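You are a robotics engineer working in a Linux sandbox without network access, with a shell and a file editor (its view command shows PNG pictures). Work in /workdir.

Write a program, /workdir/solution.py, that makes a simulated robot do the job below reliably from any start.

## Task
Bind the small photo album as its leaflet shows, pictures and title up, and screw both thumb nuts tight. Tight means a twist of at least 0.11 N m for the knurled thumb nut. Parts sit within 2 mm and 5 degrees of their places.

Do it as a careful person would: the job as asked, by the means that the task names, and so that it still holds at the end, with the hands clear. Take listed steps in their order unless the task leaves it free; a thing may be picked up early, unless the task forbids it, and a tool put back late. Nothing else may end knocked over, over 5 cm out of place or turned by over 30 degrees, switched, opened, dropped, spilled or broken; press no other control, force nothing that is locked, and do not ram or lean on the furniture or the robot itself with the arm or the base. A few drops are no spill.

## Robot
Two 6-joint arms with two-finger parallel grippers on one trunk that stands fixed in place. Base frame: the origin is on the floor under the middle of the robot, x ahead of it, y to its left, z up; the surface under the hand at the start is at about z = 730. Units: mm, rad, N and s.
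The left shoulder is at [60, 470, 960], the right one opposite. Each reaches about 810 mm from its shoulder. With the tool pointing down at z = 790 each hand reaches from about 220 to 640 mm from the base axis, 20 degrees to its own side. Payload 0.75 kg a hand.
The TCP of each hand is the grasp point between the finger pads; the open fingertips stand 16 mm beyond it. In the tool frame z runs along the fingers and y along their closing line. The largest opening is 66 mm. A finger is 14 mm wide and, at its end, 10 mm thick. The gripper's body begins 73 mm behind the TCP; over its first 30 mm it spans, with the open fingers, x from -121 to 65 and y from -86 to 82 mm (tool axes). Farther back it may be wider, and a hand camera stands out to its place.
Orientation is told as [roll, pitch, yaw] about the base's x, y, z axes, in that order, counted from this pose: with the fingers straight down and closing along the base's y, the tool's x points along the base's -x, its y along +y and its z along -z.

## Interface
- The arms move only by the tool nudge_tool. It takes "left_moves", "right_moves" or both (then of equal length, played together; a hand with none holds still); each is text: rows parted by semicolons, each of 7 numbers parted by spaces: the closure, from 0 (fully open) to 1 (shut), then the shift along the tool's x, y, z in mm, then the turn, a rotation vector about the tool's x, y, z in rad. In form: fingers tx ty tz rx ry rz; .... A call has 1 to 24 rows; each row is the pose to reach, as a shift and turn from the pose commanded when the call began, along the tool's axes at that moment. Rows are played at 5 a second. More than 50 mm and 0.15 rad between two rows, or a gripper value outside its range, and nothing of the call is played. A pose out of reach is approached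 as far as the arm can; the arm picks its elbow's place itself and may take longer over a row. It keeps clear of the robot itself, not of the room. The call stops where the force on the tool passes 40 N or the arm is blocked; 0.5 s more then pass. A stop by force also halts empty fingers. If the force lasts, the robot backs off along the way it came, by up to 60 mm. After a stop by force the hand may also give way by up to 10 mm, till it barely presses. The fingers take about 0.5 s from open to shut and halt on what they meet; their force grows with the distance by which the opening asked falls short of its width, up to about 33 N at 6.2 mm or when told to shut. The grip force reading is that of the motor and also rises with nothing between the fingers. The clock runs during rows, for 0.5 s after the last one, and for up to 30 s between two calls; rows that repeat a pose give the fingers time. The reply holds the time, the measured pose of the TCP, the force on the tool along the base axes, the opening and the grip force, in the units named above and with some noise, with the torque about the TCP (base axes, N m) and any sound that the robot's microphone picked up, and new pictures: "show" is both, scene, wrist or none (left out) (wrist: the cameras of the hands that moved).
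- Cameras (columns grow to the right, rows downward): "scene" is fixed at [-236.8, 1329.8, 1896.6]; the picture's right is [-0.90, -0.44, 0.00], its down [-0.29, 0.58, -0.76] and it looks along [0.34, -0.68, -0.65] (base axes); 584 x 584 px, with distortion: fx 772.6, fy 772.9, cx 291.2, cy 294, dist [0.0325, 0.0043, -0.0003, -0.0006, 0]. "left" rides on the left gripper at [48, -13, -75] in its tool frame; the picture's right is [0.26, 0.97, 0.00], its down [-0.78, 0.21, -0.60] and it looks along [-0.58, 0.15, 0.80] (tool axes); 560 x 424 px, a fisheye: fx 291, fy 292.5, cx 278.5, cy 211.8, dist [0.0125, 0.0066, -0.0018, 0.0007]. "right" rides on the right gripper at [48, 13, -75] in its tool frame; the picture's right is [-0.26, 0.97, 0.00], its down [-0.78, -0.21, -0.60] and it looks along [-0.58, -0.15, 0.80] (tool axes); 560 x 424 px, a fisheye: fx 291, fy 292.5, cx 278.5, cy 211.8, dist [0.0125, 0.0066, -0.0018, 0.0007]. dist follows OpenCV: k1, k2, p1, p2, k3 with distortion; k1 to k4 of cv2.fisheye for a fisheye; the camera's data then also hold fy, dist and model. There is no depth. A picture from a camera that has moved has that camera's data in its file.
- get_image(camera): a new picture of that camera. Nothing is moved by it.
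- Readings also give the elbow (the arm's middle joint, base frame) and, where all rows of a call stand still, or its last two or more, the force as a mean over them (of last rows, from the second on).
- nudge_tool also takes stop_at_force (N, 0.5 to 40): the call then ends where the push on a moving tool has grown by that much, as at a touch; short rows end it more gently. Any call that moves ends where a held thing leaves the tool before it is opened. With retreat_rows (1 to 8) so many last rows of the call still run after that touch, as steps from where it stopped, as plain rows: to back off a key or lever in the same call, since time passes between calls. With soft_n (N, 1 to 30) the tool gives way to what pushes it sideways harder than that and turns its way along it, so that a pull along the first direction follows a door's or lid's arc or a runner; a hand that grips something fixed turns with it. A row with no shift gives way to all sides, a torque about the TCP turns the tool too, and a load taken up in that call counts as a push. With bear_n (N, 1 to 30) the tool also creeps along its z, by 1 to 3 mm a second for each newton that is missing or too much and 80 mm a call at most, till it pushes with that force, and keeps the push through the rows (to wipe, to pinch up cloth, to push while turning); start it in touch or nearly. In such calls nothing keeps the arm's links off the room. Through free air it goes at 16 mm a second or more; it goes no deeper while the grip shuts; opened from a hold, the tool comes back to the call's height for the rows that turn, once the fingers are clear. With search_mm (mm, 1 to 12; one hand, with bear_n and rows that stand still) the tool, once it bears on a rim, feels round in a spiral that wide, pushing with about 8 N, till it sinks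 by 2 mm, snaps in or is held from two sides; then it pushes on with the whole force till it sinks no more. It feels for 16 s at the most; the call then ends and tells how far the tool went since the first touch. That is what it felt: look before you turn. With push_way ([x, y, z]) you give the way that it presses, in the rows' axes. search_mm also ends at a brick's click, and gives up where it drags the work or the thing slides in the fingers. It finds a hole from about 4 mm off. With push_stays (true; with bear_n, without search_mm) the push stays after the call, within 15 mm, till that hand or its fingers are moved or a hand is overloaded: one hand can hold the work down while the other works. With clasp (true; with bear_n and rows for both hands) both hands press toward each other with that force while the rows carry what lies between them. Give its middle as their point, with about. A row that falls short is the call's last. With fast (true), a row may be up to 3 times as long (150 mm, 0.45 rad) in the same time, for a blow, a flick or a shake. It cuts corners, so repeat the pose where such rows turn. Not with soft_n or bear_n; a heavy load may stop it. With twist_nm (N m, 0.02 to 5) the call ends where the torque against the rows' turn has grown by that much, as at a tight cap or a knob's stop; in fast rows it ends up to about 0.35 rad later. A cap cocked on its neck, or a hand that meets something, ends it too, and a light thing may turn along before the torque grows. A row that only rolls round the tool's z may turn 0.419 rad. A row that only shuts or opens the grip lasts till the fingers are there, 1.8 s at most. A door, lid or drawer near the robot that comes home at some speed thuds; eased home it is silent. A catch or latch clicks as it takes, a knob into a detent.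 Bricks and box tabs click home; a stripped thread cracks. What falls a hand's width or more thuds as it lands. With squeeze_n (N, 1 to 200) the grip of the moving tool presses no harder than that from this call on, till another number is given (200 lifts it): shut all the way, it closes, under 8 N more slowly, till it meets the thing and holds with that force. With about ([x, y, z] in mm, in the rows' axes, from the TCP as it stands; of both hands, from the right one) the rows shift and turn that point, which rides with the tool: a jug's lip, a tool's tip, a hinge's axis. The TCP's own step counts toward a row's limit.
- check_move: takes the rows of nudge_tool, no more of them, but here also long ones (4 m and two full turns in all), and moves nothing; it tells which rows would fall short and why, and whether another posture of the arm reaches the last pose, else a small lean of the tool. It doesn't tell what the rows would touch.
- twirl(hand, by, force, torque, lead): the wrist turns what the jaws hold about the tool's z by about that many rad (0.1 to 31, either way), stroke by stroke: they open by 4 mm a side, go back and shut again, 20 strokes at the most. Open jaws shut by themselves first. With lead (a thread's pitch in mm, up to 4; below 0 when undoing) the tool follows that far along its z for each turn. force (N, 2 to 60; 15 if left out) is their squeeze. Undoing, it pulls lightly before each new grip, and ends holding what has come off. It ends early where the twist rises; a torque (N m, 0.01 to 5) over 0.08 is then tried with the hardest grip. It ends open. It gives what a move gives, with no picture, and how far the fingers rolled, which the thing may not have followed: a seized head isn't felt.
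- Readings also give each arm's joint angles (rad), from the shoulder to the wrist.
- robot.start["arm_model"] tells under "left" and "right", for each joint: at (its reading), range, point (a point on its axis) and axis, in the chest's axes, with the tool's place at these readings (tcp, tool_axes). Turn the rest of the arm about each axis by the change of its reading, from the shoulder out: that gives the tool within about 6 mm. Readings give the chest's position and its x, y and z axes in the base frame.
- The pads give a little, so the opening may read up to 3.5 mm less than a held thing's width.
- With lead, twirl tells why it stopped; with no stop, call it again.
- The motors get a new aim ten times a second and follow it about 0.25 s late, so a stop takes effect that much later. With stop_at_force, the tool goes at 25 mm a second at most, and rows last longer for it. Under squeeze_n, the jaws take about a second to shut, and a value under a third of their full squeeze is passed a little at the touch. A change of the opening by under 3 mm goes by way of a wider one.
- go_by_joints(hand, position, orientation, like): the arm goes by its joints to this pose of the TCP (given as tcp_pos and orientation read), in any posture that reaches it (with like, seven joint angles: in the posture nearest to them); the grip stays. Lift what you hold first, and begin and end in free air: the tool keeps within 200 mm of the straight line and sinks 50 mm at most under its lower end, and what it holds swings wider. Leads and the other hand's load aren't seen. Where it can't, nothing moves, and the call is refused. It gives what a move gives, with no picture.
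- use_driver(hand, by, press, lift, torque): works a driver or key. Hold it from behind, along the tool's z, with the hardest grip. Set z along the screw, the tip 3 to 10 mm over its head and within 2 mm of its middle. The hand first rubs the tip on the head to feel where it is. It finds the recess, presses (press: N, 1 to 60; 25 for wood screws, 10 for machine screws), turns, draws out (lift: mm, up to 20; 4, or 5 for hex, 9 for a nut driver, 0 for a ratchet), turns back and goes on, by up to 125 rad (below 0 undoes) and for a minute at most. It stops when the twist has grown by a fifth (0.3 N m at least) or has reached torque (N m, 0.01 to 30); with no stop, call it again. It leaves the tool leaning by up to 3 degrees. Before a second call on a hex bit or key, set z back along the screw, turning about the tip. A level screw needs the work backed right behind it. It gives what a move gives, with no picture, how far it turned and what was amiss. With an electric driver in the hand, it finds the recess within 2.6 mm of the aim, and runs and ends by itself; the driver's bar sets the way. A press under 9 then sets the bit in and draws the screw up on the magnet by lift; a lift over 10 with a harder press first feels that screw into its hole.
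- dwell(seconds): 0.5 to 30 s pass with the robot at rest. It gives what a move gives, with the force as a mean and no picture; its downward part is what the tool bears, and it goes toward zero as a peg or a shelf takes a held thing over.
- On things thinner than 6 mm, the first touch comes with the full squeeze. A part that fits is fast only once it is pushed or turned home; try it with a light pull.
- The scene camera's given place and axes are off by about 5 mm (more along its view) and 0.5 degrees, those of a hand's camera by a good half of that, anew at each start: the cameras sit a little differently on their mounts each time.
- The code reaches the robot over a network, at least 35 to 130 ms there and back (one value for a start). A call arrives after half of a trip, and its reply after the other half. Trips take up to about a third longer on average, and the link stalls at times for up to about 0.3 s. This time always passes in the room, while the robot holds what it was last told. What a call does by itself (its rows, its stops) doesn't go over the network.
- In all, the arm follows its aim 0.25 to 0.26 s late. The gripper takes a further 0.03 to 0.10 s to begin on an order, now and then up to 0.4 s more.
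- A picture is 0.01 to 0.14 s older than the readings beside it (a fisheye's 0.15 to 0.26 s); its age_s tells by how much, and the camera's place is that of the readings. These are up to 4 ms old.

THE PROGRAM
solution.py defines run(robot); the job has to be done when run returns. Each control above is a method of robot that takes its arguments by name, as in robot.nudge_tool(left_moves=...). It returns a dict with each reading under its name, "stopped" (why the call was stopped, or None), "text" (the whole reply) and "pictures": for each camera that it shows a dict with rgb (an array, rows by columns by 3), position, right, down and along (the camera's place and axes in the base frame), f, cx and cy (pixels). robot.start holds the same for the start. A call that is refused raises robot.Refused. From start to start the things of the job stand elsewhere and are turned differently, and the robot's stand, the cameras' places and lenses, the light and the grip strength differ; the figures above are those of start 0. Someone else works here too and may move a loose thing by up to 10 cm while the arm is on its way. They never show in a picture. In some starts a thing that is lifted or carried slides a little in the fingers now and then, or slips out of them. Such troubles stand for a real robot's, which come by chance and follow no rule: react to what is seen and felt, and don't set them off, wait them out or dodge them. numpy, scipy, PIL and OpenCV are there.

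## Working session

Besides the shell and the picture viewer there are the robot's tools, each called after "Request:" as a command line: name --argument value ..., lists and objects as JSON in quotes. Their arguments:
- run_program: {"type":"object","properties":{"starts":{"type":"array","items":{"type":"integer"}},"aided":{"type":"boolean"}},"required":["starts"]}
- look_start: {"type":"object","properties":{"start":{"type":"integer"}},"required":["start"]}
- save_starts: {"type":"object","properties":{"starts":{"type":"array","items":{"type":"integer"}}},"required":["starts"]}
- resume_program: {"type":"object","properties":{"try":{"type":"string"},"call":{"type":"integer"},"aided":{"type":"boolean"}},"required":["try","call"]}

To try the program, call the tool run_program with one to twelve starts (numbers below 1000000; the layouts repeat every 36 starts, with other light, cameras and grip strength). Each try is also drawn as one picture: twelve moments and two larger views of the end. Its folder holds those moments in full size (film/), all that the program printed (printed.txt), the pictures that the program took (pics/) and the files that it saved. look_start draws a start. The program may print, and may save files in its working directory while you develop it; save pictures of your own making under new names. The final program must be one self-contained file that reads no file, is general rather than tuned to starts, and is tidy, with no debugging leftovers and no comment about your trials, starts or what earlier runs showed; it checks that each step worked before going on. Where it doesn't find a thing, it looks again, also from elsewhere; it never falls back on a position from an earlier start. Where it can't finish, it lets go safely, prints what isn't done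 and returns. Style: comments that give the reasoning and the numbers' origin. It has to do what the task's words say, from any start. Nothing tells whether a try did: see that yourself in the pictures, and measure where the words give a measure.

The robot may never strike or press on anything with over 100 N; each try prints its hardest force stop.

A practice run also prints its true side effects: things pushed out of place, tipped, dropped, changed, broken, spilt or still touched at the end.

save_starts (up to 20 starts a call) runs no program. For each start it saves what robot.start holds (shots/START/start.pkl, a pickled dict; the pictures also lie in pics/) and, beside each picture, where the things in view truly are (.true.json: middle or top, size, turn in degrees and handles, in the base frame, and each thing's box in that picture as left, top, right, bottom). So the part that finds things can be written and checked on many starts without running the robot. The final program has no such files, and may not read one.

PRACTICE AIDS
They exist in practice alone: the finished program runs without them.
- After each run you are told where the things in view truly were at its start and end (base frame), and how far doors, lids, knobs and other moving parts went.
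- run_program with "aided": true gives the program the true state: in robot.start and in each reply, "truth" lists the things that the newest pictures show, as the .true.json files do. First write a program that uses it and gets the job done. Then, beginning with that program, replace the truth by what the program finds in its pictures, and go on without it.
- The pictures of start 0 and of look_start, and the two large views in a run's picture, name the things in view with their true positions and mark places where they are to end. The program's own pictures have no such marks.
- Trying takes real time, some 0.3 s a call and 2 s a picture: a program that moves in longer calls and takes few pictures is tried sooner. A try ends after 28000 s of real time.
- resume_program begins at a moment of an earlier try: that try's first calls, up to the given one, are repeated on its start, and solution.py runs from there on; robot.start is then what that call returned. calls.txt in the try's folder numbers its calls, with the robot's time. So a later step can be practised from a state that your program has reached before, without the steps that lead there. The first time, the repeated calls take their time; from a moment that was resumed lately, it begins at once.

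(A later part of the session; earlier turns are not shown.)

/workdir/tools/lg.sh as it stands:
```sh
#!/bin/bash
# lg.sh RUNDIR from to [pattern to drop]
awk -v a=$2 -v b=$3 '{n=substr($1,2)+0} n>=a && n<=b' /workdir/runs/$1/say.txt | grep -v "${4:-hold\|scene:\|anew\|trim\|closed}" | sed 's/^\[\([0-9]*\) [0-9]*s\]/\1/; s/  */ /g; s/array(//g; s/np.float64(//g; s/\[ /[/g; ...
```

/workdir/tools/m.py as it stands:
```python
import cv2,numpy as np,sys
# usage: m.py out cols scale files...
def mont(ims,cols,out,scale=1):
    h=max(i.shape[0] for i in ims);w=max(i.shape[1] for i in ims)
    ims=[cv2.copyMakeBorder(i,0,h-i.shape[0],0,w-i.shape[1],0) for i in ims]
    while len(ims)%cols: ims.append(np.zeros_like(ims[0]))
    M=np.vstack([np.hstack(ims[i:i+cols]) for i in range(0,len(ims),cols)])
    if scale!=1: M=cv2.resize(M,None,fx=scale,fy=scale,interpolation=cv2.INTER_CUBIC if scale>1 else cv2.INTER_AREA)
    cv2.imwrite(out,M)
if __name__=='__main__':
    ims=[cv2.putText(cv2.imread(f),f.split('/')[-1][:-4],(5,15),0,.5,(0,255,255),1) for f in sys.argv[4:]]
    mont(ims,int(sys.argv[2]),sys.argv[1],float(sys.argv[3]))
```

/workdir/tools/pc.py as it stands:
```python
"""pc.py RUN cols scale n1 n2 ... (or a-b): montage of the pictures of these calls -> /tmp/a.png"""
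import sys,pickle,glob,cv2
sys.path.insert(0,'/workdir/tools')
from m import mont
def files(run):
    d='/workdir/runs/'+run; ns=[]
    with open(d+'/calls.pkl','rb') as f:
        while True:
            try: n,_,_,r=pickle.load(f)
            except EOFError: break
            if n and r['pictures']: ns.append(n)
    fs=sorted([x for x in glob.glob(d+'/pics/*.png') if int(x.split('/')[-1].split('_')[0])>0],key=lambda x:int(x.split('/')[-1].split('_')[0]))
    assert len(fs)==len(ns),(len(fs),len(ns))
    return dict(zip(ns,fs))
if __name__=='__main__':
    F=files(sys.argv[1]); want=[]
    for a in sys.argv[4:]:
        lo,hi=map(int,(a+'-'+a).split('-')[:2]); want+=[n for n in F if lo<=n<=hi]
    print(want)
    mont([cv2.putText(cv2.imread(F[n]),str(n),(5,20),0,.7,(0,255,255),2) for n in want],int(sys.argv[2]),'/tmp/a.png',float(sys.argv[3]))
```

```bash
cd /workdir && W=300 tools/lg.sh 022_start3 0 900 'trim\|hold\|anew\|closed\|down \[\|over\|  in\|scene' | cut -c1-200; echo; W=200 tools/lg.sh 022_start11 0 900 'trim\|hold\|anew\|closed\|down \[\|over\|  in\|scene\|PLACED\|DONE'
```

```text
16 calibrated 15 misfit [1.14 1.74 2.44] [343.8 4.2 744. 0. 0. -89.1]
42 calibrated 53 misfit [1.8 4.12 7.21] [338.8 2.7 744.4 -0. -0. -89.6]
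54 calibrated 68 misfit [1.82 3.44 7.02] [338.3 2.8 744. -0. -0. -89.7]
56 PLAN Grasp blue page left cost 0.2 at [505.1 139.2 746.1 0.2 -0.1 -0.3] n373 off 15 tilt -5 lift 0.0 direct
96 PLACED blue page ([0.7, 0.1, -0.4, 0.7, -0.2, 0.]), 300, 0.8))
96 DONE blue page
96 PLAN Grasp spacer left cost 1.8 at [445.2 343.8 728.1 -0.6 3.4 92.1] n350 off 15 tilt -10 lift 4.5 direct
142 PLACED spacer ([1.1, 0.5, -0.3, -1.7, -0.3, -0.]), 187, 0.82))
142 DONE spacer
145 PLAN Grasp orange page right cost 0.1 at [520.7 -103.1 746.9 -0.2 -0.3 -129.1] n374 off 25 tilt 5 lift 0.0 direct
175 PLACED orange page ([-0.3, 0.3, -0.8, -0.1, 0.3, 0.2]), 259, 0.72))
175 DONE orange page
178 PLAN Grasp spacer left cost 2.3 at [278.6 325.8 745.2 -1. -2.9 70.7] n300 off 25 tilt -15 lift 0.0 direct
213 PLACED spacer ([0.7, 0.8, 0.4, 1.1, -1. , 0.1]), 171, 0.75))
213 DONE spacer
213 PLAN Grasp yellow page left cost 0.0 at [439.2 218.9 747.4 -0.5 1.3 -179.7] n192 off 25 tilt 1 lift 0.0 direct
251 PLACED yellow page ([-1.1, -0.7, -0.2, 0.8, -0. , -0.]), 308, 0.81))
251 DONE yellow page
251 PLAN Grasp spacer left cost 0.4 at [372.9 283.8 746.1 0.3 2.6 91.] n224 off 25 tilt 10 lift 0.0 direct
284 PLACED spacer ([0.6, -0.4, -1. , 1.2, -0.6, -0.3]), 149, 0.75))
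284 DONE spacer
286 PLAN Grasp green page right cost 1.7 at [325. -135.9 734.4 8. -0.3 178.6] n426 off 45 tilt -10 lift 3.5 direct
300 ! nudge_tool stopped in row 2 (right hand): the held thing left the tool
300 SETBACK the right hand was stopped in row 2 (right hand): the held thing left the tool
310 PLAN Grasp green page right cost 4.5 at [322.9 -138.7 733.9 8.5 -0. -178.9] n419 off 75 tilt -15 lift 4.4 direct
347 PLACED green page ([-0.7, 0.4, -0.5, -0.9, 0.6, 0.4]), 288, 0.75))
347 DONE green page
348 PLAN Grasp spacer left cost 4.2 at [337.8 377.6 741.4 -10.9 -14. 72.2] n160 off 25 tilt 34 lift 0.0 
372 PLAN Grasp spacer left cost 0.0 at [536.5 190.5 746. 0. 0. 30.] n128 off 25 tilt -0 lift 0.0 direct
407 PLACED spacer ([-0.9, -0.3, -0.4, 1.1, -0.3, -0.1]), 179, 0.79))
407 DONE spacer
436 PLAN Grasp thumb nut left cost 0.6 at [416.9 69.4 730.5 -1.1 1.3 -0.] n48 off -1 tilt 10 lift 0.0 direct
458 gauge 1.8
468 DONE thumb nut
481 SETBACK there is no nut on the post
492 PLAN Grasp thumb nut right cost 0.0 at [420.8 -75.3 729.7 0. -1.7 -0.] n75 off 0 tilt -0 lift 0.0 direct
516 gauge -0.5
525 DONE thumb nut
538 0 free [-0.05 -0.41 -1.09] [0.25 -0.31 -1.99] 0.05 32.3
547 1 free [0.04 -0.01 -0.9] [0.14 0.09 -0.69] 0.06 32.1
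556 2 free [0.45 0.19 -0.57] [-0.15 -0.01 -0.78] 0.05 31.8
565 3 free [0.34 -0.01 -0.46] [-0.56 -0.21 -0.67] 0.06 32.2
574 4 free [-0.36 -0.11 -0.27] [-0.66 -0.31 -0.47] 0.06 32.2
583 5 free [0.03 -0.01 0.24] [-0.48 0.19 0.44] 0.07 32.1
592 ! nudge_tool stopped in row 10 (right hand): the torque grew by the amount asked
592 6 STOP [-0.07 -0.51 0.92] [0.32 -0.8 1.03] at -1.96
601 ! nudge_tool stopped in row 3 (right hand): the torque grew by the amount asked
601 7 STOP [-0.38 0.17 2.23] [-0.38 0.08 2.33] at 2.80
605 PLAN Grasp thumb nut right cost 4.3 at [646.5 -139.7 728. -1.8 3.4 -0.1] n45 off -2 tilt 30 lift 1.8 direct
622 SETBACK the fingers missed the thumb nut
632 PLAN Grasp thumb nut right cost 8.0 at [635.7 -83.6 729. 0. -2. 0.] n54 off -0 tilt 35 lift 3.0 direct
656 gauge -0.9
669 DONE thumb nut
684 0 free [0.27 0.19 -1.14] [1.29 -0.38 -2.16] 0.05 32.0
697 1 free [0.99 -1.19 -3.58] [1.19 -0.17 -2.73] -0.01 32.0
709 2 free [0.64 -0.81 -0.25] [1.41 -0.54 0.02] 0.04 32.4
720 3 free [0.69 -0.52 0.95] [0.95 -1.05 2.02] 0.01 31.7
735 4 free [0.51 -0.05 -2.97] [0.75 -0.04 -2.05] 0.07 31.9
745 5 free [1.19 -0.89 0.44] [1.81 -0.51 0.37] 0.03 31.7
756 6 free [0.56 -1.32 -0.55] [0.9 -0.83 -0.12] 0.28 31.6
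765 ! nudge_tool stopped in row 3 (left hand): the torque grew by the amount asked
765 7 STOP [0.69 -0.58 1.4] [0.38 -0.85 1.46] at 2.62
778 ! nudge_tool stopped in row 4 (left hand): the torque grew by the amount asked
778 8 STOP [-0.41 0.51 3.59] [-0.05 1.42 3.42] at 2.69

16 calibrated 21 misfit [1.45 2.54 5.76] [286.8 104.1 744.2 0. -0. -89.]
42 calibrated 56 misfit [2.03 3.98 9.01] [284.5 101.7 743.8 -0. -0. -89.4]
54 calibrated 70 misfit [2.4 4.66 14.72] [284.5 101.9 743.8 -0. -0. -89.5]
56 PLAN Grasp blue page left cost 1.0 at [280.6 346.3 747.8 0.1 -0.1 -0.1] n601 off 45 tilt 15 lift 0.7 direct
99 PLAN Grasp spacer left cost 0.8 at [356.5 320.6 745.5 -0.6 -0.1 83.7] n116 off 15 tilt 14 lift 0.0 direct
138 PLAN Grasp orange page right cost 1.7 at [378.8 -123. 741.6 0.4 -7.4 -152.1] n462 off 45 tilt 7 lift 0.0 direct
177 PLAN Grasp spacer left cost 1.1 at [311.4 323.2 746.1 -0.8 -2.3 81.3] n171 off 15 tilt 15 lift 0.0 direct
208 press down ([1.22, 1.29]), [5.37, 1.05]))
215 PLAN Grasp yellow page left cost 0.3 at [482.6 360.3 740.6 -5.3 -0.6 76.6] n373 off 25 tilt 10 lift 0.0 direct
252 PLAN Grasp spacer left cost 4.4 at [269.3 328.6 747. -2.5 -15.1 83.4] n160 off 25 tilt 46 lift 0.0 
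259 PLAN Grasp spacer left cost 2.2 at [269.9 327.6 746.1 -1.5 -14.3 83.2] n114 off 35 tilt -15 lift 0.5 direct
271 ! nudge_tool stopped in row 1 (left hand): the force on the tool passed its limit at 40 N 
271 SETBACK the left hand was stopped in row 1 (left hand): the force on the tool passed its limit at 40 N 
281 PLAN Grasp spacer left cost 4.0 at [458.2 402.7 733.7 11.8 12.6 41.4] n206 off 25 tilt 12 lift 0.0 
307 PLAN Grasp spacer left cost 0.0 at [451.4 224.6 746. 0. 0. -12.] n171 off 15 tilt -0 lift 0.0 direct
342 PLAN Grasp green page left cost 2.5 at [525. 95. 741.5 -4.1 9.5 88.1] n164 off 5 tilt 30 lift 3.1 direct
385 PLAN Grasp spacer left cost 2.8 at [268.8 329.4 747.2 -1.8 -13.1 83.2] n120 off 35 tilt -10 lift 0.3 direct
457 PLAN Grasp thumb nut left cost 1.0 at [228.4 176.7 729.9 0.3 1.2 0.] n54 off -1 tilt 10 lift 1.0 direct
482 gauge 0.1
507 0 free [0.42 -0.41 2.36] [-0.17 0.1 1.29] 0.02 23.1
516 1 free [0.63 -0.78 2.58] [0.64 -0.07 2.8] 0.05 22.8
527 2 free [0.41 0.08 1.37] [0.29 -0.1 1.35] 0.03 22.9
538 3 free [-0.59 0.15 1.44] [0.28 0.16 1.62] 0.05 22.9
547 4 free [0.59 0.17 2.43] [0.5 0.16 2.64] 0.03 23.2
558 5 free [-0.33 0.65 0.92] [-0.44 0.55 1.21] 0.03 22.8
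567 6 free [0.07 0.14 1.8] [0.14 -0.55 2.08] 0.04 22.5
575 ! nudge_tool stopped in row 8 (left hand): the torque grew by the amount asked
575 7 STOP [0.25 -0.45 2.88] [-1.06 -0.74 2.87] at 1.57
585 ! nudge_tool stopped in row 11 (left hand): the torque grew by the amount asked
585 8 STOP [0.07 -0.26 1.11] [-0.24 -0.14 -0.08] at 2.21
589 search for thumb nut
633 PLAN Grasp thumb nut left cost 2.0 at [544.4 14.9 729.5 -0.5 0. 0.] n116 off -1 tilt 25 lift 0.0 direct
660 gauge 0.9
689 0 free [-0.16 -0.72 -0.97] [0.28 -0.52 -2.29] -0.01 22.4
699 1 free [0.38 -0.08 -1.07] [0.35 -0.59 -0.79] 0.11 23.4
710 2 free [-0.24 0.07 0.45] [-0.1 -0.23 0.72] 0.12 22.8
719 3 free [0.47 -0.83 1.2] [0.93 -0.63 1.48] 0.08 22.3
729 4 free [0.05 0.62 2.52] [0.31 0.22 2.6] 0.07 22.8
740 5 free [0.62 -0.59 0.78] [0.74 -0.17 0.91] 0.01 23.1
750 6 free [0.48 0.17 2.1] [1.26 -0.23 2.28] 0.17 23.0
760 ! nudge_tool stopped in row 10 (left hand): the torque grew by the amount asked
760 7 STOP [0.81 -0.38 0.83] [0.72 -0.26 1.05] at 1.12
769 ! nudge_tool stopped in row 3 (left hand): the torque grew by the amount asked
769 8 STOP [-0.14 -0.24 1.53] [0.3 -0.15 1.05] at 2.71
```

```bash
cd /workdir; cat src/d_shapes.py src/e_fitting.py
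```

```text
# ------------------------------------------------------------------------------ the parts' shapes

# A part's origin is the middle of its underside. For the leaves x runs along the length, and +y
# is the side of the holes. The sizes were measured on the parts.
TABLE, JIG_TOP = 730.0, 744.0
LENGTH, LEAF_WIDTH, SPACER_WIDTH = 170.0, 58.0, 15.0
HOLE_X, HOLE_Y, HOLE_RADIUS = 60.0, 21.5, 3.0
PAGE_BOARD, PAGE_PHOTOS, SPACER, COVER = 2.0, 5.0, 3.0, 4.0     # heights
POST_TOP = 36.0                                                 # over the back cover's underside
NUT_WIDTH, NUT_HEIGHT, NUT_HEAD = 17.0, 13.0, 8.5               # the head's middle is that high
NUT_RIMS = ((7.6, 13.0), (8.5, 12.1), (8.5, 4.5), (5.5, 0.0))   # radius and height
NUT_SINKS = 3.5                                                 # over a post's tip, to the thread

# What an edge looks like: a step where the part's colour ends, the start of a white border, a
# thin bright line, or the mere end of a colour.
OUTLINE, WHITE, LINE, HUE = range(4)


def rectangle(x0, x1, y0, y1, z, look, wall=0.0, step=4.0, inward=False):
    """Edge points as rows of place (3), outward direction (2), look and the wall's height."""
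    rows = []
    for start, end, outward in (((x0, y0), (x1, y0), (0, -1)), ((x0, y1), (x1, y1), (0, 1)),
                                ((x0, y0), (x0, y1), (-1, 0)), ((x1, y0), (x1, y1), (1, 0))):
        length = np.hypot(*np.subtract(end, start))
        count = max(5, int(length / step))
        for share in np.linspace(2.5 / length, 1 - 2.5 / length, count):
            spot = np.add(start, np.subtract(end, start) * share)
            rows.append([*spot, z, *np.multiply(outward, -1 if inward else 1), look, wall])
    return rows


def ring(count):
    """Level directions, evenly spaced."""
    angles = np.arange(count) * 2 * np.pi / count
    return np.column_stack([np.cos(angles), np.sin(angles), np.zeros(count)])


def holes(y, thickness):
    return [[x + HOLE_RADIUS * c, y + HOLE_RADIUS * s, thickness, -c, -s, OUTLINE, thickness]
            for x in (-HOLE_X, HOLE_X) for c, s, _ in ring(10)]


def patch(length, width, z=0.0, step=4.0, middle=(0, 0)):
    """Points that cover a level rectangle."""
    spans = [at + np.linspace(-size / 2, size / 2, int(size / step) + 2)
             for at, size in zip(middle, (length, width))]
    return grid(*spans, z).reshape(-1, 3)


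class Shape:
    """What is known of a kind of flat part: its size, its colour and the edges that show."""

    def __init__(self, name, colour, width, thickness, edges, hole_y=HOLE_Y, length=LENGTH):
        self.name, self.colour, self.hole_y = name, colour, hole_y
        self.length, self.width, self.thickness = length, width, thickness
        self.is_page = name.endswith("page")
        self.height = PAGE_PHOTOS if self.is_page else thickness
        edges = np.array(edges, float)
        self.points, self.looks, self.walls = edges[:, :3], edges[:, 5], edges[:, 6]
        self.outward = np.column_stack([edges[:, 3:5], np.zeros(len(edges))])
        self.holes = np.array([(x, hole_y, 0) for x in (-HOLE_X, HOLE_X)])
        # Points that are sure to show the part's own colour.
        self.core = patch(length - 10, 2, thickness, middle=(0, 0.9 * hole_y))

    def edges_from(self, eye):
        """The edge points for an eye, their outward and lengthwise directions, and which show."""
        points = self.points.copy()
        sight = eye - points
        facing = (sight * self.outward).sum(1) / np.maximum(sight[:, 2], 1)
        # A wall that faces the camera ends at its foot. On a page it is much darker than the top,
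        # which makes two close edges, and the raised photos hide the far edges beside them.
        points[:, 2] -= self.walls * (facing > 0)
        usable = sight[:, 2] > 10
        if self.is_page:
            hidden = (facing < -0.6) & (points[:, 1] < 10)
            usable &= (self.looks != OUTLINE) | ((facing < 0.15) & ~hidden)
        return points, self.outward, np.cross((0, 0, 1), self.outward), usable

    def top(self, step=4.0, margin=0.0):
        """Points that cover the part's upper side, or reach over it by a margin."""
        points = patch(self.length + 2 * margin, self.width + 2 * margin, self.thickness, step)
        points[(points[:, 1] < 8.5) & self.is_page, 2] = PAGE_PHOTOS
        return points


class Nut(Shape):
    """A thumb nut is round and may lie any way up, so its edges are those of its silhouette."""

    RIMS = np.vstack([ring(48) * radius + (0, 0, height) for radius, height in NUT_RIMS])

    def __init__(self):
        super().__init__("thumb nut", "brass", NUT_WIDTH, NUT_HEIGHT,
                         [[0, 0, 0, 0, 0, HUE, 0]] * 32, 0.0, NUT_WIDTH)
        self.holes, self.core = np.zeros((1, 3)), ring(6) * 3 + (0, 0, NUT_HEAD)

    def edges_from(self, eye):
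        sight = unit(np.array([0, 0, NUT_HEAD]) - eye)
        outward = ring(len(self.looks)) @ np.linalg.svd(sight[None])[2][::-1]
        rays = self.RIMS - eye
        points = self.RIMS[np.argmax(rays @ outward.T / (rays @ sight)[:, None], 0)]
        return points, outward, np.cross(sight, outward), np.ones(len(points), bool)

    def top(self, step=4.0, margin=0.0):
        layers = np.vstack([patch(*[NUT_WIDTH + 2 * margin] * 2, z, step)
                            for z in np.linspace(4, NUT_HEIGHT, int(9 / step) + 2)])
        return layers[np.hypot(*layers[:, :2].T) <= NUT_WIDTH / 2 + margin]


def board_outline(width, thickness):
    return rectangle(-LENGTH / 2, LENGTH / 2, -width / 2, width / 2, thickness, OUTLINE, thickness)


def page_shape(colour):
    photos = [row for x in (-54, 0, 54) for row in
              rectangle(x - 25.5, x + 25.5, -25.4, 7.6, PAGE_PHOTOS, WHITE, step=6, inward=True)]
    return Shape(colour + " page", colour, LEAF_WIDTH, PAGE_BOARD,
                 board_outline(LEAF_WIDTH, PAGE_BOARD) + photos + holes(HOLE_Y, PAGE_BOARD))


PAGES = [page_shape(colour) for colour in ("blue", "orange", "yellow", "green")]
BACK_COVER = Shape("back cover", "brown", LEAF_WIDTH, COVER, board_outline(LEAF_WIDTH, COVER))
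FRONT_COVER = Shape("front cover", "brown", LEAF_WIDTH, COVER,
                    board_outline(LEAF_WIDTH, COVER) + holes(HOLE_Y, COVER)
                    + rectangle(-54, 54, -20.7, 2.0, COVER, LINE))
SPACER_STRIP = Shape("spacer", "grey", SPACER_WIDTH, SPACER,
                     board_outline(SPACER_WIDTH, SPACER) + holes(0, SPACER), hole_y=0.0)
NUT = Nut()

# The leaflet's order, from the back cover up.
LEAVES = [shape for page in PAGES for shape in (page, SPACER_STRIP)] + [FRONT_COVER]

# The wooden fixtures, as level patches: length, width, height above the table and middle.
REST_WIDTH, REST_LENGTHS, REST_BOARD, RAIL_HEIGHT = 92.0, (430.0, 156.0), 6.0, 16.0
JIG = [(210, 92, 14, (0, 0))] + [piece for a in (-1, 1) for piece in (
    (35, 10, 19, (a * 62.5, 34.5)), (35, 10, 19, (a * 62.5, -34.5)),    # blocks beside the cover
    (10, 40, 19, (a * 90, 0)), (24, 26, 16, (a * 117, 0)),              # end block and bracket
    (5, 5, JIG_TOP - TABLE + POST_TOP, (a * HOLE_X, HOLE_Y)))]


def rest_patches(length):
    """A rest is a board with a rail along each side."""
    rails = [(length, 12, RAIL_HEIGHT, (0, y)) for y in (-40, 40)]
    return [(length, REST_WIDTH, REST_BOARD, (0, 0))] + rails
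# ------------------------------------------------------------------ fitting a shape to pictures

class Edges:
    """The places in one picture where a shape's edges may be, near where a pose puts them."""

    def __init__(self, view, shape, place, covariance):
        self.view = view
        points, outward, along, usable = shape.edges_from(carry(inverse(place), view.pose[:3, 3]))
        to_camera = inverse(view.pose) @ place
        pixels, beside, beyond = (view.lens(carry(to_camera, points + way))
                                  for way in (0, 0.1 * along, 0.1 * outward))
        normals = (beside - pixels)[:, ::-1] * (1, -1)
        normals *= (np.sign(((beyond - pixels) * normals).sum(1))
                    / (np.linalg.norm(normals, axis=1) + 1e-9))[:, None]
        usable &= sample(view.clear, pixels[None])[0] > 0
        self.index = np.flatnonzero(usable)
        self.points, self.normals = points[usable], normals[usable]
        self.reach = 2.0
        self.found, self.strength = np.zeros((2, len(self.points), 3))
        # How far each edge moves across its line with a step of the pose.
        steps = np.vstack([np.zeros(3), np.eye(3) * 0.01])[:, None]
        across = (view.lens(carry(to_camera, self.points + steps)) * self.normals).sum(2)
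        shifts = (across[1:] - across[0]).T / 0.01
        self.slopes = np.hstack([shifts, np.cross(self.points, shifts)])
        if usable.any():
            sigma = np.sqrt(((self.slopes @ covariance) * self.slopes).sum(1))
            self.search(shape, pixels[usable], shape.looks[usable], np.minimum(2 + 2.2 * sigma, 30))

    def search(self, shape, pixels, looks, reaches):
        """Keeps the three best edges on the line across each point."""
        self.reach = np.percentile(reaches, 80)
        offsets = np.arange(-np.ceil(reaches.max()) - 3, np.ceil(reaches.max()) + 3.1, 0.5)
        lines = pixels[:, None] + offsets[:, None] * self.normals[:, None]
        aside = 1.2 * self.normals[:, None, ::-1] * (1, -1)
        rgb, own = (sum(sample(image, lines + k * aside) for k in (-1, 0, 1)) / 3
                    for image in (self.view.rgb, self.view.colour(shape.colour)))
        rgb /= self.view.level

        def at(values, shift):
            return values[:, 6 + shift:len(offsets) - 6 + shift]

        red, green, blue = cv2.split(rgb)
        white, light = np.minimum(np.minimum(red, green), blue), (red + green + blue) / 3
        signal = np.choose(looks.astype(int)[:, None], [
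            np.sqrt(sum((at(tone, 1) - at(tone, -1)) ** 2 for tone in (red, green, blue))),
            2 * (at(white, 1) - at(white, -1)),
            2 * at(light, 0) - at(light, 3) - at(light, -3),
            (at(own, -2) - at(own, 2)) / 3])
        inside = np.maximum(at(own, -3), at(own, -5))
        ends = inside * (1 - np.minimum(at(own, 4), at(own, 6)))
        gate = np.choose(looks.astype(int)[:, None], [
            ends,
            np.clip((at(white, 3) - 0.9) / 0.3, 0, 1) * np.clip(3 * inside, 0.3, 1),
            np.minimum(at(own, 6), at(own, -6)) / 2 + 0.5,
            ends])
        clear = sample(self.view.clear, lines) > 0
        score = np.clip(signal / 0.12, 0, 1) * gate * at(clear, 2) * at(clear, -2)
        score *= np.abs(at(offsets[None], 0)) <= reaches[:, None]
        score = score[:, 1:-1] * ((signal[:, 1:-1] >= signal[:, :-2])
                                  & (signal[:, 1:-1] > signal[:, 2:]))
        best = np.argsort(-score, axis=1)[:, :3]
        self.strength = np.take_along_axis(score, best, 1)
        self.found = offsets[6] + 0.5 * peak_places(signal, best + 1)

    def match(self, step, scale):
        """After a step of the pose: for each point, the likeliest edge's distance and weight."""
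        misses = self.found - (self.slopes @ step)[:, None]
        weights = self.strength / (1 + (misses / scale) ** 2) ** 2
        rows, best = np.arange(len(misses)), weights.argmax(1)
        return misses[rows, best], weights[rows, best]


class Fit:
    """The pose that best lays a shape's edges on those of some pictures, given a first guess.

    `support` counts the edge points that were found and `share` is their part of those in view.
    Steps and covariances are along the part's own axes.
    """

    def __init__(self, shape, views, guess, covariance):
        self.shape, self.views, self.pose = shape, views, guess
        prior, doubt = np.linalg.inv(covariance), covariance
        for done in (1, 2, 3):
            self.edges = [Edges(view, shape, self.pose, doubt) for view in views]
            gone, step = step_between(guess, self.pose), np.zeros(6)
            # Far edges count at first; then the scale narrows to a pixel.
            for scale in np.geomspace(max(e.reach for e in self.edges) * 0.8, 1.2, 7):
                self.information, pull = np.zeros((6, 6)), np.zeros(6)
                for edges in self.edges:
                    misses, weights = edges.match(step, scale)
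                    weighted = edges.slopes.T * weights / max(scale / 2, 1) ** 2
                    self.information += weighted @ edges.slopes
                    pull += weighted @ misses
                self.covariance = np.linalg.inv(self.information + prior)
                step = step + self.covariance @ (pull - prior @ (gone + step))
            self.pose = stepped(self.pose, step)
            self.weights = [edges.match(step, 1.8)[1] for edges in self.edges]
            self.support = sum(weights.sum() for weights in self.weights)
            self.share = self.support / max(1, sum(map(len, self.weights)))
            if self.share < 0.15:
                break
            doubt = 2 * self.covariance + covariance * 0.1 ** done

    def share_of(self, chosen):
        """The share that was found of some of the shape's points, and how many were in view."""
        weights = np.concatenate([w[chosen[e.index]] for w, e in zip(self.weights, self.edges)])
        return weights.sum() / max(1, len(weights)), len(weights)


class Plan:
    """A picture redrawn as seen from straight above, on a level plane, 2 mm to a cell."""

    CELL = 2.0

    def __init__(self, view, height):
        eye = view.pose[:3, 3]
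        reach = 1.6 * (eye[2] - height)     # to about 60 degrees off the plumb line
        span = np.arange(-reach, reach, self.CELL)
        self.view, self.spots = view, grid(span + eye[0], span + eye[1], height)
        self.pixels = np.float32(view.pixels(self.spots))
        self.seen = np.float32(sample(view.clear, self.pixels) > 0)
        self.bare = self.colour("bare")

    def colour(self, name):
        return sample(self.view.colour(name), self.pixels) * self.seen

    def bars(self, colour, width, most):
        """Poses of the likeliest bars of this colour and width and of the leaves' length.

        Bare table counts against a bar; what is hidden or covered by other parts counts neither
        way, and the same colour beside or beyond it counts against it.
        """
        own = self.colour(colour)
        layers = np.dstack([own - self.bare, own])
        steps = (5.0, 2.0 if width < 30 else 3.0)
        size = (round(LENGTH / steps[0]) | 1, round(width / steps[1]) - 1 | 1)
        peaks = []
        for turned, place_of in turned_maps(layers, cv2.blur(own, (5, 5)) > 0.7, self.spots, steps,
                                            (26, 8), 5):
            fill, near, far = (box_sum(turned[..., k], (size[0] + 2 * a, size[1] + 2 * b))
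                               for k, a, b in ((0, 0, 0), (1, 1, 1), (1, 3, 4)))
            score = (fill - 1.2 * (far - near)) * steps[0] * steps[1] / (LENGTH * width)
            tops = (score > 0.22) & (score >= cv2.dilate(score, np.ones((5, 15))))
            peaks += [(score[y, x], place_of(x, y)) for y, x in np.argwhere(tops)]
        chosen = []
        for _, bar in sorted(peaks, key=lambda peak: -peak[0]):
            if len(chosen) < most and not any(overlap(bar, other, width) > 0.6 for other in chosen):
                chosen.append(bar)
        return chosen

    def dots(self, colour):
        """Poses of the spots of this colour that are about as large as a thumb nut."""
        own = self.colour(colour)
        score = cv2.GaussianBlur(own, (0, 0), 2) - cv2.blur(own, (19, 19))
        tops = (score > 0.5) & (score >= cv2.dilate(score, np.ones((11, 11))))
        return [pose(spot) for spot in self.spots[tops][:6]]


def box_sum(image, size):
    return cv2.boxFilter(image, -1, size, normalize=False, borderType=cv2.BORDER_CONSTANT)


def turned_maps(image, marked, spots, steps, margin, degrees):
    """The marked part of a map, redrawn at each yaw with cells of the given two sizes in mm.

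    With each drawing comes a function that tells the pose of one of its cells.
    """
    marks = np.argwhere(marked)[:, ::-1]
    if len(marks) < 40:
        return
    cell = spots[0, 1, 0] - spots[0, 0, 0]
    image = cv2.blur(image, (2, 2), anchor=(0, 0))
    for yaw in np.radians(np.arange(0, 180, degrees)):
        axes = turn((0, 0, yaw))[:2, :2] * steps / cell
        cells = marks @ np.linalg.inv(axes).T
        low, high = cells.min(0) - margin, cells.max(0) + margin
        warp = np.column_stack([axes, axes @ low])

        def place_of(x, y, warp=warp, yaw=yaw):
            return flat_pose(*(spots[0, 0] + np.r_[warp @ (x, y, 1) + 0.5, 0] * cell), yaw)

        yield cv2.warpAffine(image, warp, tuple(np.int32(high - low).tolist()),
                             flags=cv2.INTER_LINEAR | cv2.WARP_INVERSE_MAP), place_of


def overlap(place, other, width):
    """The share of a bar's middle line that runs within another bar, seen from above."""
    line = carry(place, np.linspace(-LENGTH / 2, LENGTH / 2, 18)[:, None] * (1, 0, 0))
    line = (line - other[:3, 3]) @ turn((0, 0, yaw_of(other)))
    return np.mean((abs(line[:, 0]) < LENGTH / 2 + 30) & (abs(line[:, 1]) < 0.6 * width))


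HALF_TURN = pose(rotation=(0, 0, np.pi))


def first_doubt(view, place):
    """How far a part may be from a guess made on a level plane: mostly along the line of sight."""
    sight = carry(inverse(place), view.pose[:3, 3])
    sight = np.r_[sight / sight[2], 0, 0, 0]
    return spread(4, 2, 1, 0.12, 0.1, 0.03) + np.outer(sight, sight) * 9 ** 2


def find_in_view(shape, plan):
    """The fits of a kind of part that one picture bears out, the best first."""
    if shape is NUT:
        marks = [raised(dot, NUT_HEIGHT - NUT_HEAD) for dot in plan.dots(shape.colour)]
    elif shape.is_page:
        # The photos break up a page's colour, so it is found by the plain strip with the holes.
        marks = [bar @ flip @ pose((0, -18.5, 0)) for bar in plan.bars(shape.colour, 21, 2)
                 for flip in (np.eye(4), HALF_TURN)]
    else:
        marks = plan.bars(shape.colour, shape.width, 6 if shape is SPACER_STRIP else 3)
        marks += [bar @ HALF_TURN for bar in marks if shape is not SPACER_STRIP]
    guesses = [raised(mark, -shape.thickness) for mark in marks]
    fits = [Fit(shape, [plan.view], guess, first_doubt(plan.view, guess)) for guess in guesses]
    return sorted(filter(believable, fits), key=lambda fit: -fit.support)


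def believable(fit):
    """Whether enough of a shape's edges were found, and those that tell it from look-alikes."""
    shape = fit.shape
    if fit.support < (8 if shape is NUT else 25) or fit.share < (0.25 if shape is SPACER_STRIP else 0.35):
        return False
    if shape.is_page or shape is FRONT_COVER:
        share, count = fit.share_of(shape.looks != OUTLINE)
        return share > 0.3 and count >= 10
    return True


def fit_nut(views, guess):
    """Tries a nut upright, on its side and on its head; upright wins unless it fits worse."""
    middle = carry(guess, (0, 0, NUT_HEAD))
    ways = [(0, 0), (0, np.pi)] + [(yaw, np.pi / 2) for yaw in np.arange(8) * np.pi / 4]
    fits = [Fit(NUT, views, flat_pose(*middle, yaw) @ pose(rotation=(0, tip, 0))
                @ pose((0, 0, -NUT_HEAD)), spread(4, 4, 4, 0.12, 0.12, 0.01)) for yaw, tip in ways]
    return max(fits, key=lambda fit: fit.support * (1.1 if fit is fits[0] else 1))
```

```bash
cd /workdir && W=200 tools/lg.sh 022_start3 436 494 'xxx'; W=200 tools/lg.sh 022_start3 605 640 'xxx\|scene';  W=200 tools/lg.sh 022_start11 252 272 'xxx\|scene'; W=200 tools/lg.sh 022_start3 286 320 'xxx\|scene'; python tools/pc.py 022_start3 4 0.6 440-492 ; cat exp/rp.py
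```

```text
436 PLACED front cover ([0.8, -0.3, -0.3, -0.4, -0. , -0.1]), 276, 0.71))
436 DONE front cover
436 PLAN Grasp thumb nut left cost 0.6 at [416.9 69.4 730.5 -1.1 1.3 -0.] n48 off -1 tilt 10 lift 0.0 direct
443 anew Grasp thumb nut left cost 0.6 at [416.4 68.8 731.9 -1.6 0.9 -0.] n45 off -1 tilt 10 lift 0.0 direct
447 trim 1 worst 0.85
448 down [-0.2 -2.2 -1.2 0.7 -0.3 0.2]
449 closed 16.4 [0.4 -1.1 1.4 0.4 -0.1 0.3]
451 hold [-0.5 -0.5 -0. 0.1 -0. 0.] n16 0.82 16.4
455 hold [-0. 0.1 0.2 -0. -0. 0.] n9 0.47 16.4
455 hold [-0.1 0.1 0.3 -0. -0. 0.] n9 0.47 16.4
458 gauge 1.8
461 trim 0 worst 6.25
461 over [5.6 2.7 14.6 0.6 -1.1 -0.2]
464 in [5.9 3.1 1.6 0.8 -1.3 -0.3]
468 DONE thumb nut
479 trim 2 worst 0.60
481 SETBACK there is no nut on the post
492 scene: thu [421, -75, 730, 0, -2, 0] n75; thu [646, -140, 728, -2, 3, 0] n45 | rests [[528, 36, 90], [354, 286, 0]]
492 PLAN Grasp thumb nut right cost 0.0 at [420.8 -75.3 729.7 0. -1.7 -0.] n75 off 0 tilt -0 lift 0.0 direct
605 PLAN Grasp thumb nut right cost 4.3 at [646.5 -139.7 728. -1.8 3.4 -0.1] n45 off -2 tilt 30 lift 1.8 direct
613 anew Grasp thumb nut right cost 4.3 at [646.5 -139.7 728. -1.8 3.4 -0.1] n45 off -2 tilt 30 lift 1.8 direct
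620 trim 4 worst 0.81
621 down [-3. -0.2 -0.8 0.4 -0.8 -0.3]
622 closed 0.1 [-4.7 2. 0.3 0.2 -1. -0.5]
622 SETBACK the fingers missed the thumb nut
632 PLAN Grasp thumb nut right cost 8.0 at [635.7 -83.6 729. 0. -2. 0.] n54 off -0 tilt 35 lift 3.0 direct
638 anew Grasp thumb nut right cost 5.0 at [634.7 -84.4 731.3 0.7 -4.7 0.] n52 off -2 tilt 35 lift 0.0 direct
252 PLACED yellow page ([-1.1, -0.6, 0. , -0.2, -0.1, 0.2]), 264, 0.72))
252 DONE yellow page
252 PLAN Grasp spacer left cost 4.4 at [269.3 328.6 747. -2.5 -15.1 83.4] n160 off 25 tilt 46 lift 0.0 
259 anew Grasp spacer left cost 3.0 at [269.9 327.6 746.1 -1.5 -14.3 83.2] n114 off 35 tilt -15 lift 0.5 direct
259 PLAN Grasp spacer left cost 2.2 at [269.9 327.6 746.1 -1.5 -14.3 83.2] n114 off 35 tilt -15 lift 0.5 direct
266 anew Grasp spacer left cost 2.2 at [269.6 328.5 746.4 -1.4 -14. 83.2] n160 off 35 tilt -15 lift 0.1 direct
269 trim 0 worst 0.16
270 down [0.5 -0.8 -0.7 -0.1 0.2 0.1]
271 ! nudge_tool stopped in row 1 (left hand): the force on the tool passed its limit at 40 N 
271 SETBACK the left hand was stopped in row 1 (left hand): the force on the tool passed its limit at 40 N 
286 PLAN Grasp green page right cost 1.7 at [325. -135.9 734.4 8. -0.3 178.6] n426 off 45 tilt -10 lift 3.5 direct
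292 anew Grasp green page right cost 3.2 at [325.7 -136. 734.4 9.4 -0.6 178.6] n319 off 45 tilt -10 lift 4.5 direct
296 trim 1 worst 0.65
297 down [0.2 1.6 -0.7 -0.6 -0.4 0.1]
298 closed 56.8 [0.1 1.1 -0. -0.4 -0.3 0.1]
300 ! nudge_tool stopped in row 2 (right hand): the held thing left the tool
300 SETBACK the right hand was stopped in row 2 (right hand): the held thing left the tool
310 PLAN Grasp green page right cost 4.5 at [322.9 -138.7 733.9 8.5 -0. -178.9] n419 off 75 tilt -15 lift 4.4 direct
316 anew Grasp green page right cost 5.3 at [323.1 -138.6 734.4 9.6 -0.2 -179.] n316 off 75 tilt -15 lift 4.8 direct
[441, 443, 451, 455, 488, 490, 492]
"""Replays a run's calls: aims and joint readings per call."""
import sys,pickle; sys.path.insert(0,'/workdir')
from lib import *
np.set_printoptions(precision=1,suppress=True,linewidth=200)
def load(d):
    out=[]
    with open(d+'/calls.pkl','rb') as f:
        while True:
            try: out.append(pickle.load(f))
            except EOFError: break
    return out
class R: pass
def replay(d):
    C=load(d); r=R(); r.start=C[0][3]
    arms={s:Arm(r,s) for s in('left','right')}; out={}
    for n,name,a,rep in C[1:]:
        side=a.get('hand') or ('left' if 'left_moves' in a else 'right'); arm=arms[side]
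        q0,a0=arm.joints,arm.aim; aims=[]
        if name=='go_by_joints': arm.aim=arm.joints
        elif name=='nudge_tool':
            st=arm.kinematics.read_pose(arm.aim); last=arm.aim
            for row in a[side+'_moves'].split(';'):
                v=np.array(row.split(),float); last=arm.kinematics.joints_for_reading(stepped(st,v[1:]),last); aims.append(last)
            arm.aim=last
        arm.read(rep)
        out[n]=dict(side=side,q0=q0,a0=a0,q=arm.joints,a=arm.aim,aims=np.array(aims),rep=rep,args=a,kin=arm.kinematics,name=name)
    return out
if __name__=='__main__':
    o=replay(sys.argv[1])
    for rg in sys.argv[2:]:
        a,b=map(int,rg.split('-'))
        for n in range(a,b+1):
            c=o[n]; k=c['kin']; s=c['side']
            print(n,s[0],len(c['aims']),'daim',1e3*(c['a']-c['a0']),'dq',1e3*(c['q']-c['q0']),'lead',1e3*(c['a']-c['q']),'dx',(k.read_pose(c['q'])-k.read_pose(c['q0']))[:3,3],'Fz',c['rep'][s+'_wrist_force'][2])
        print()
```

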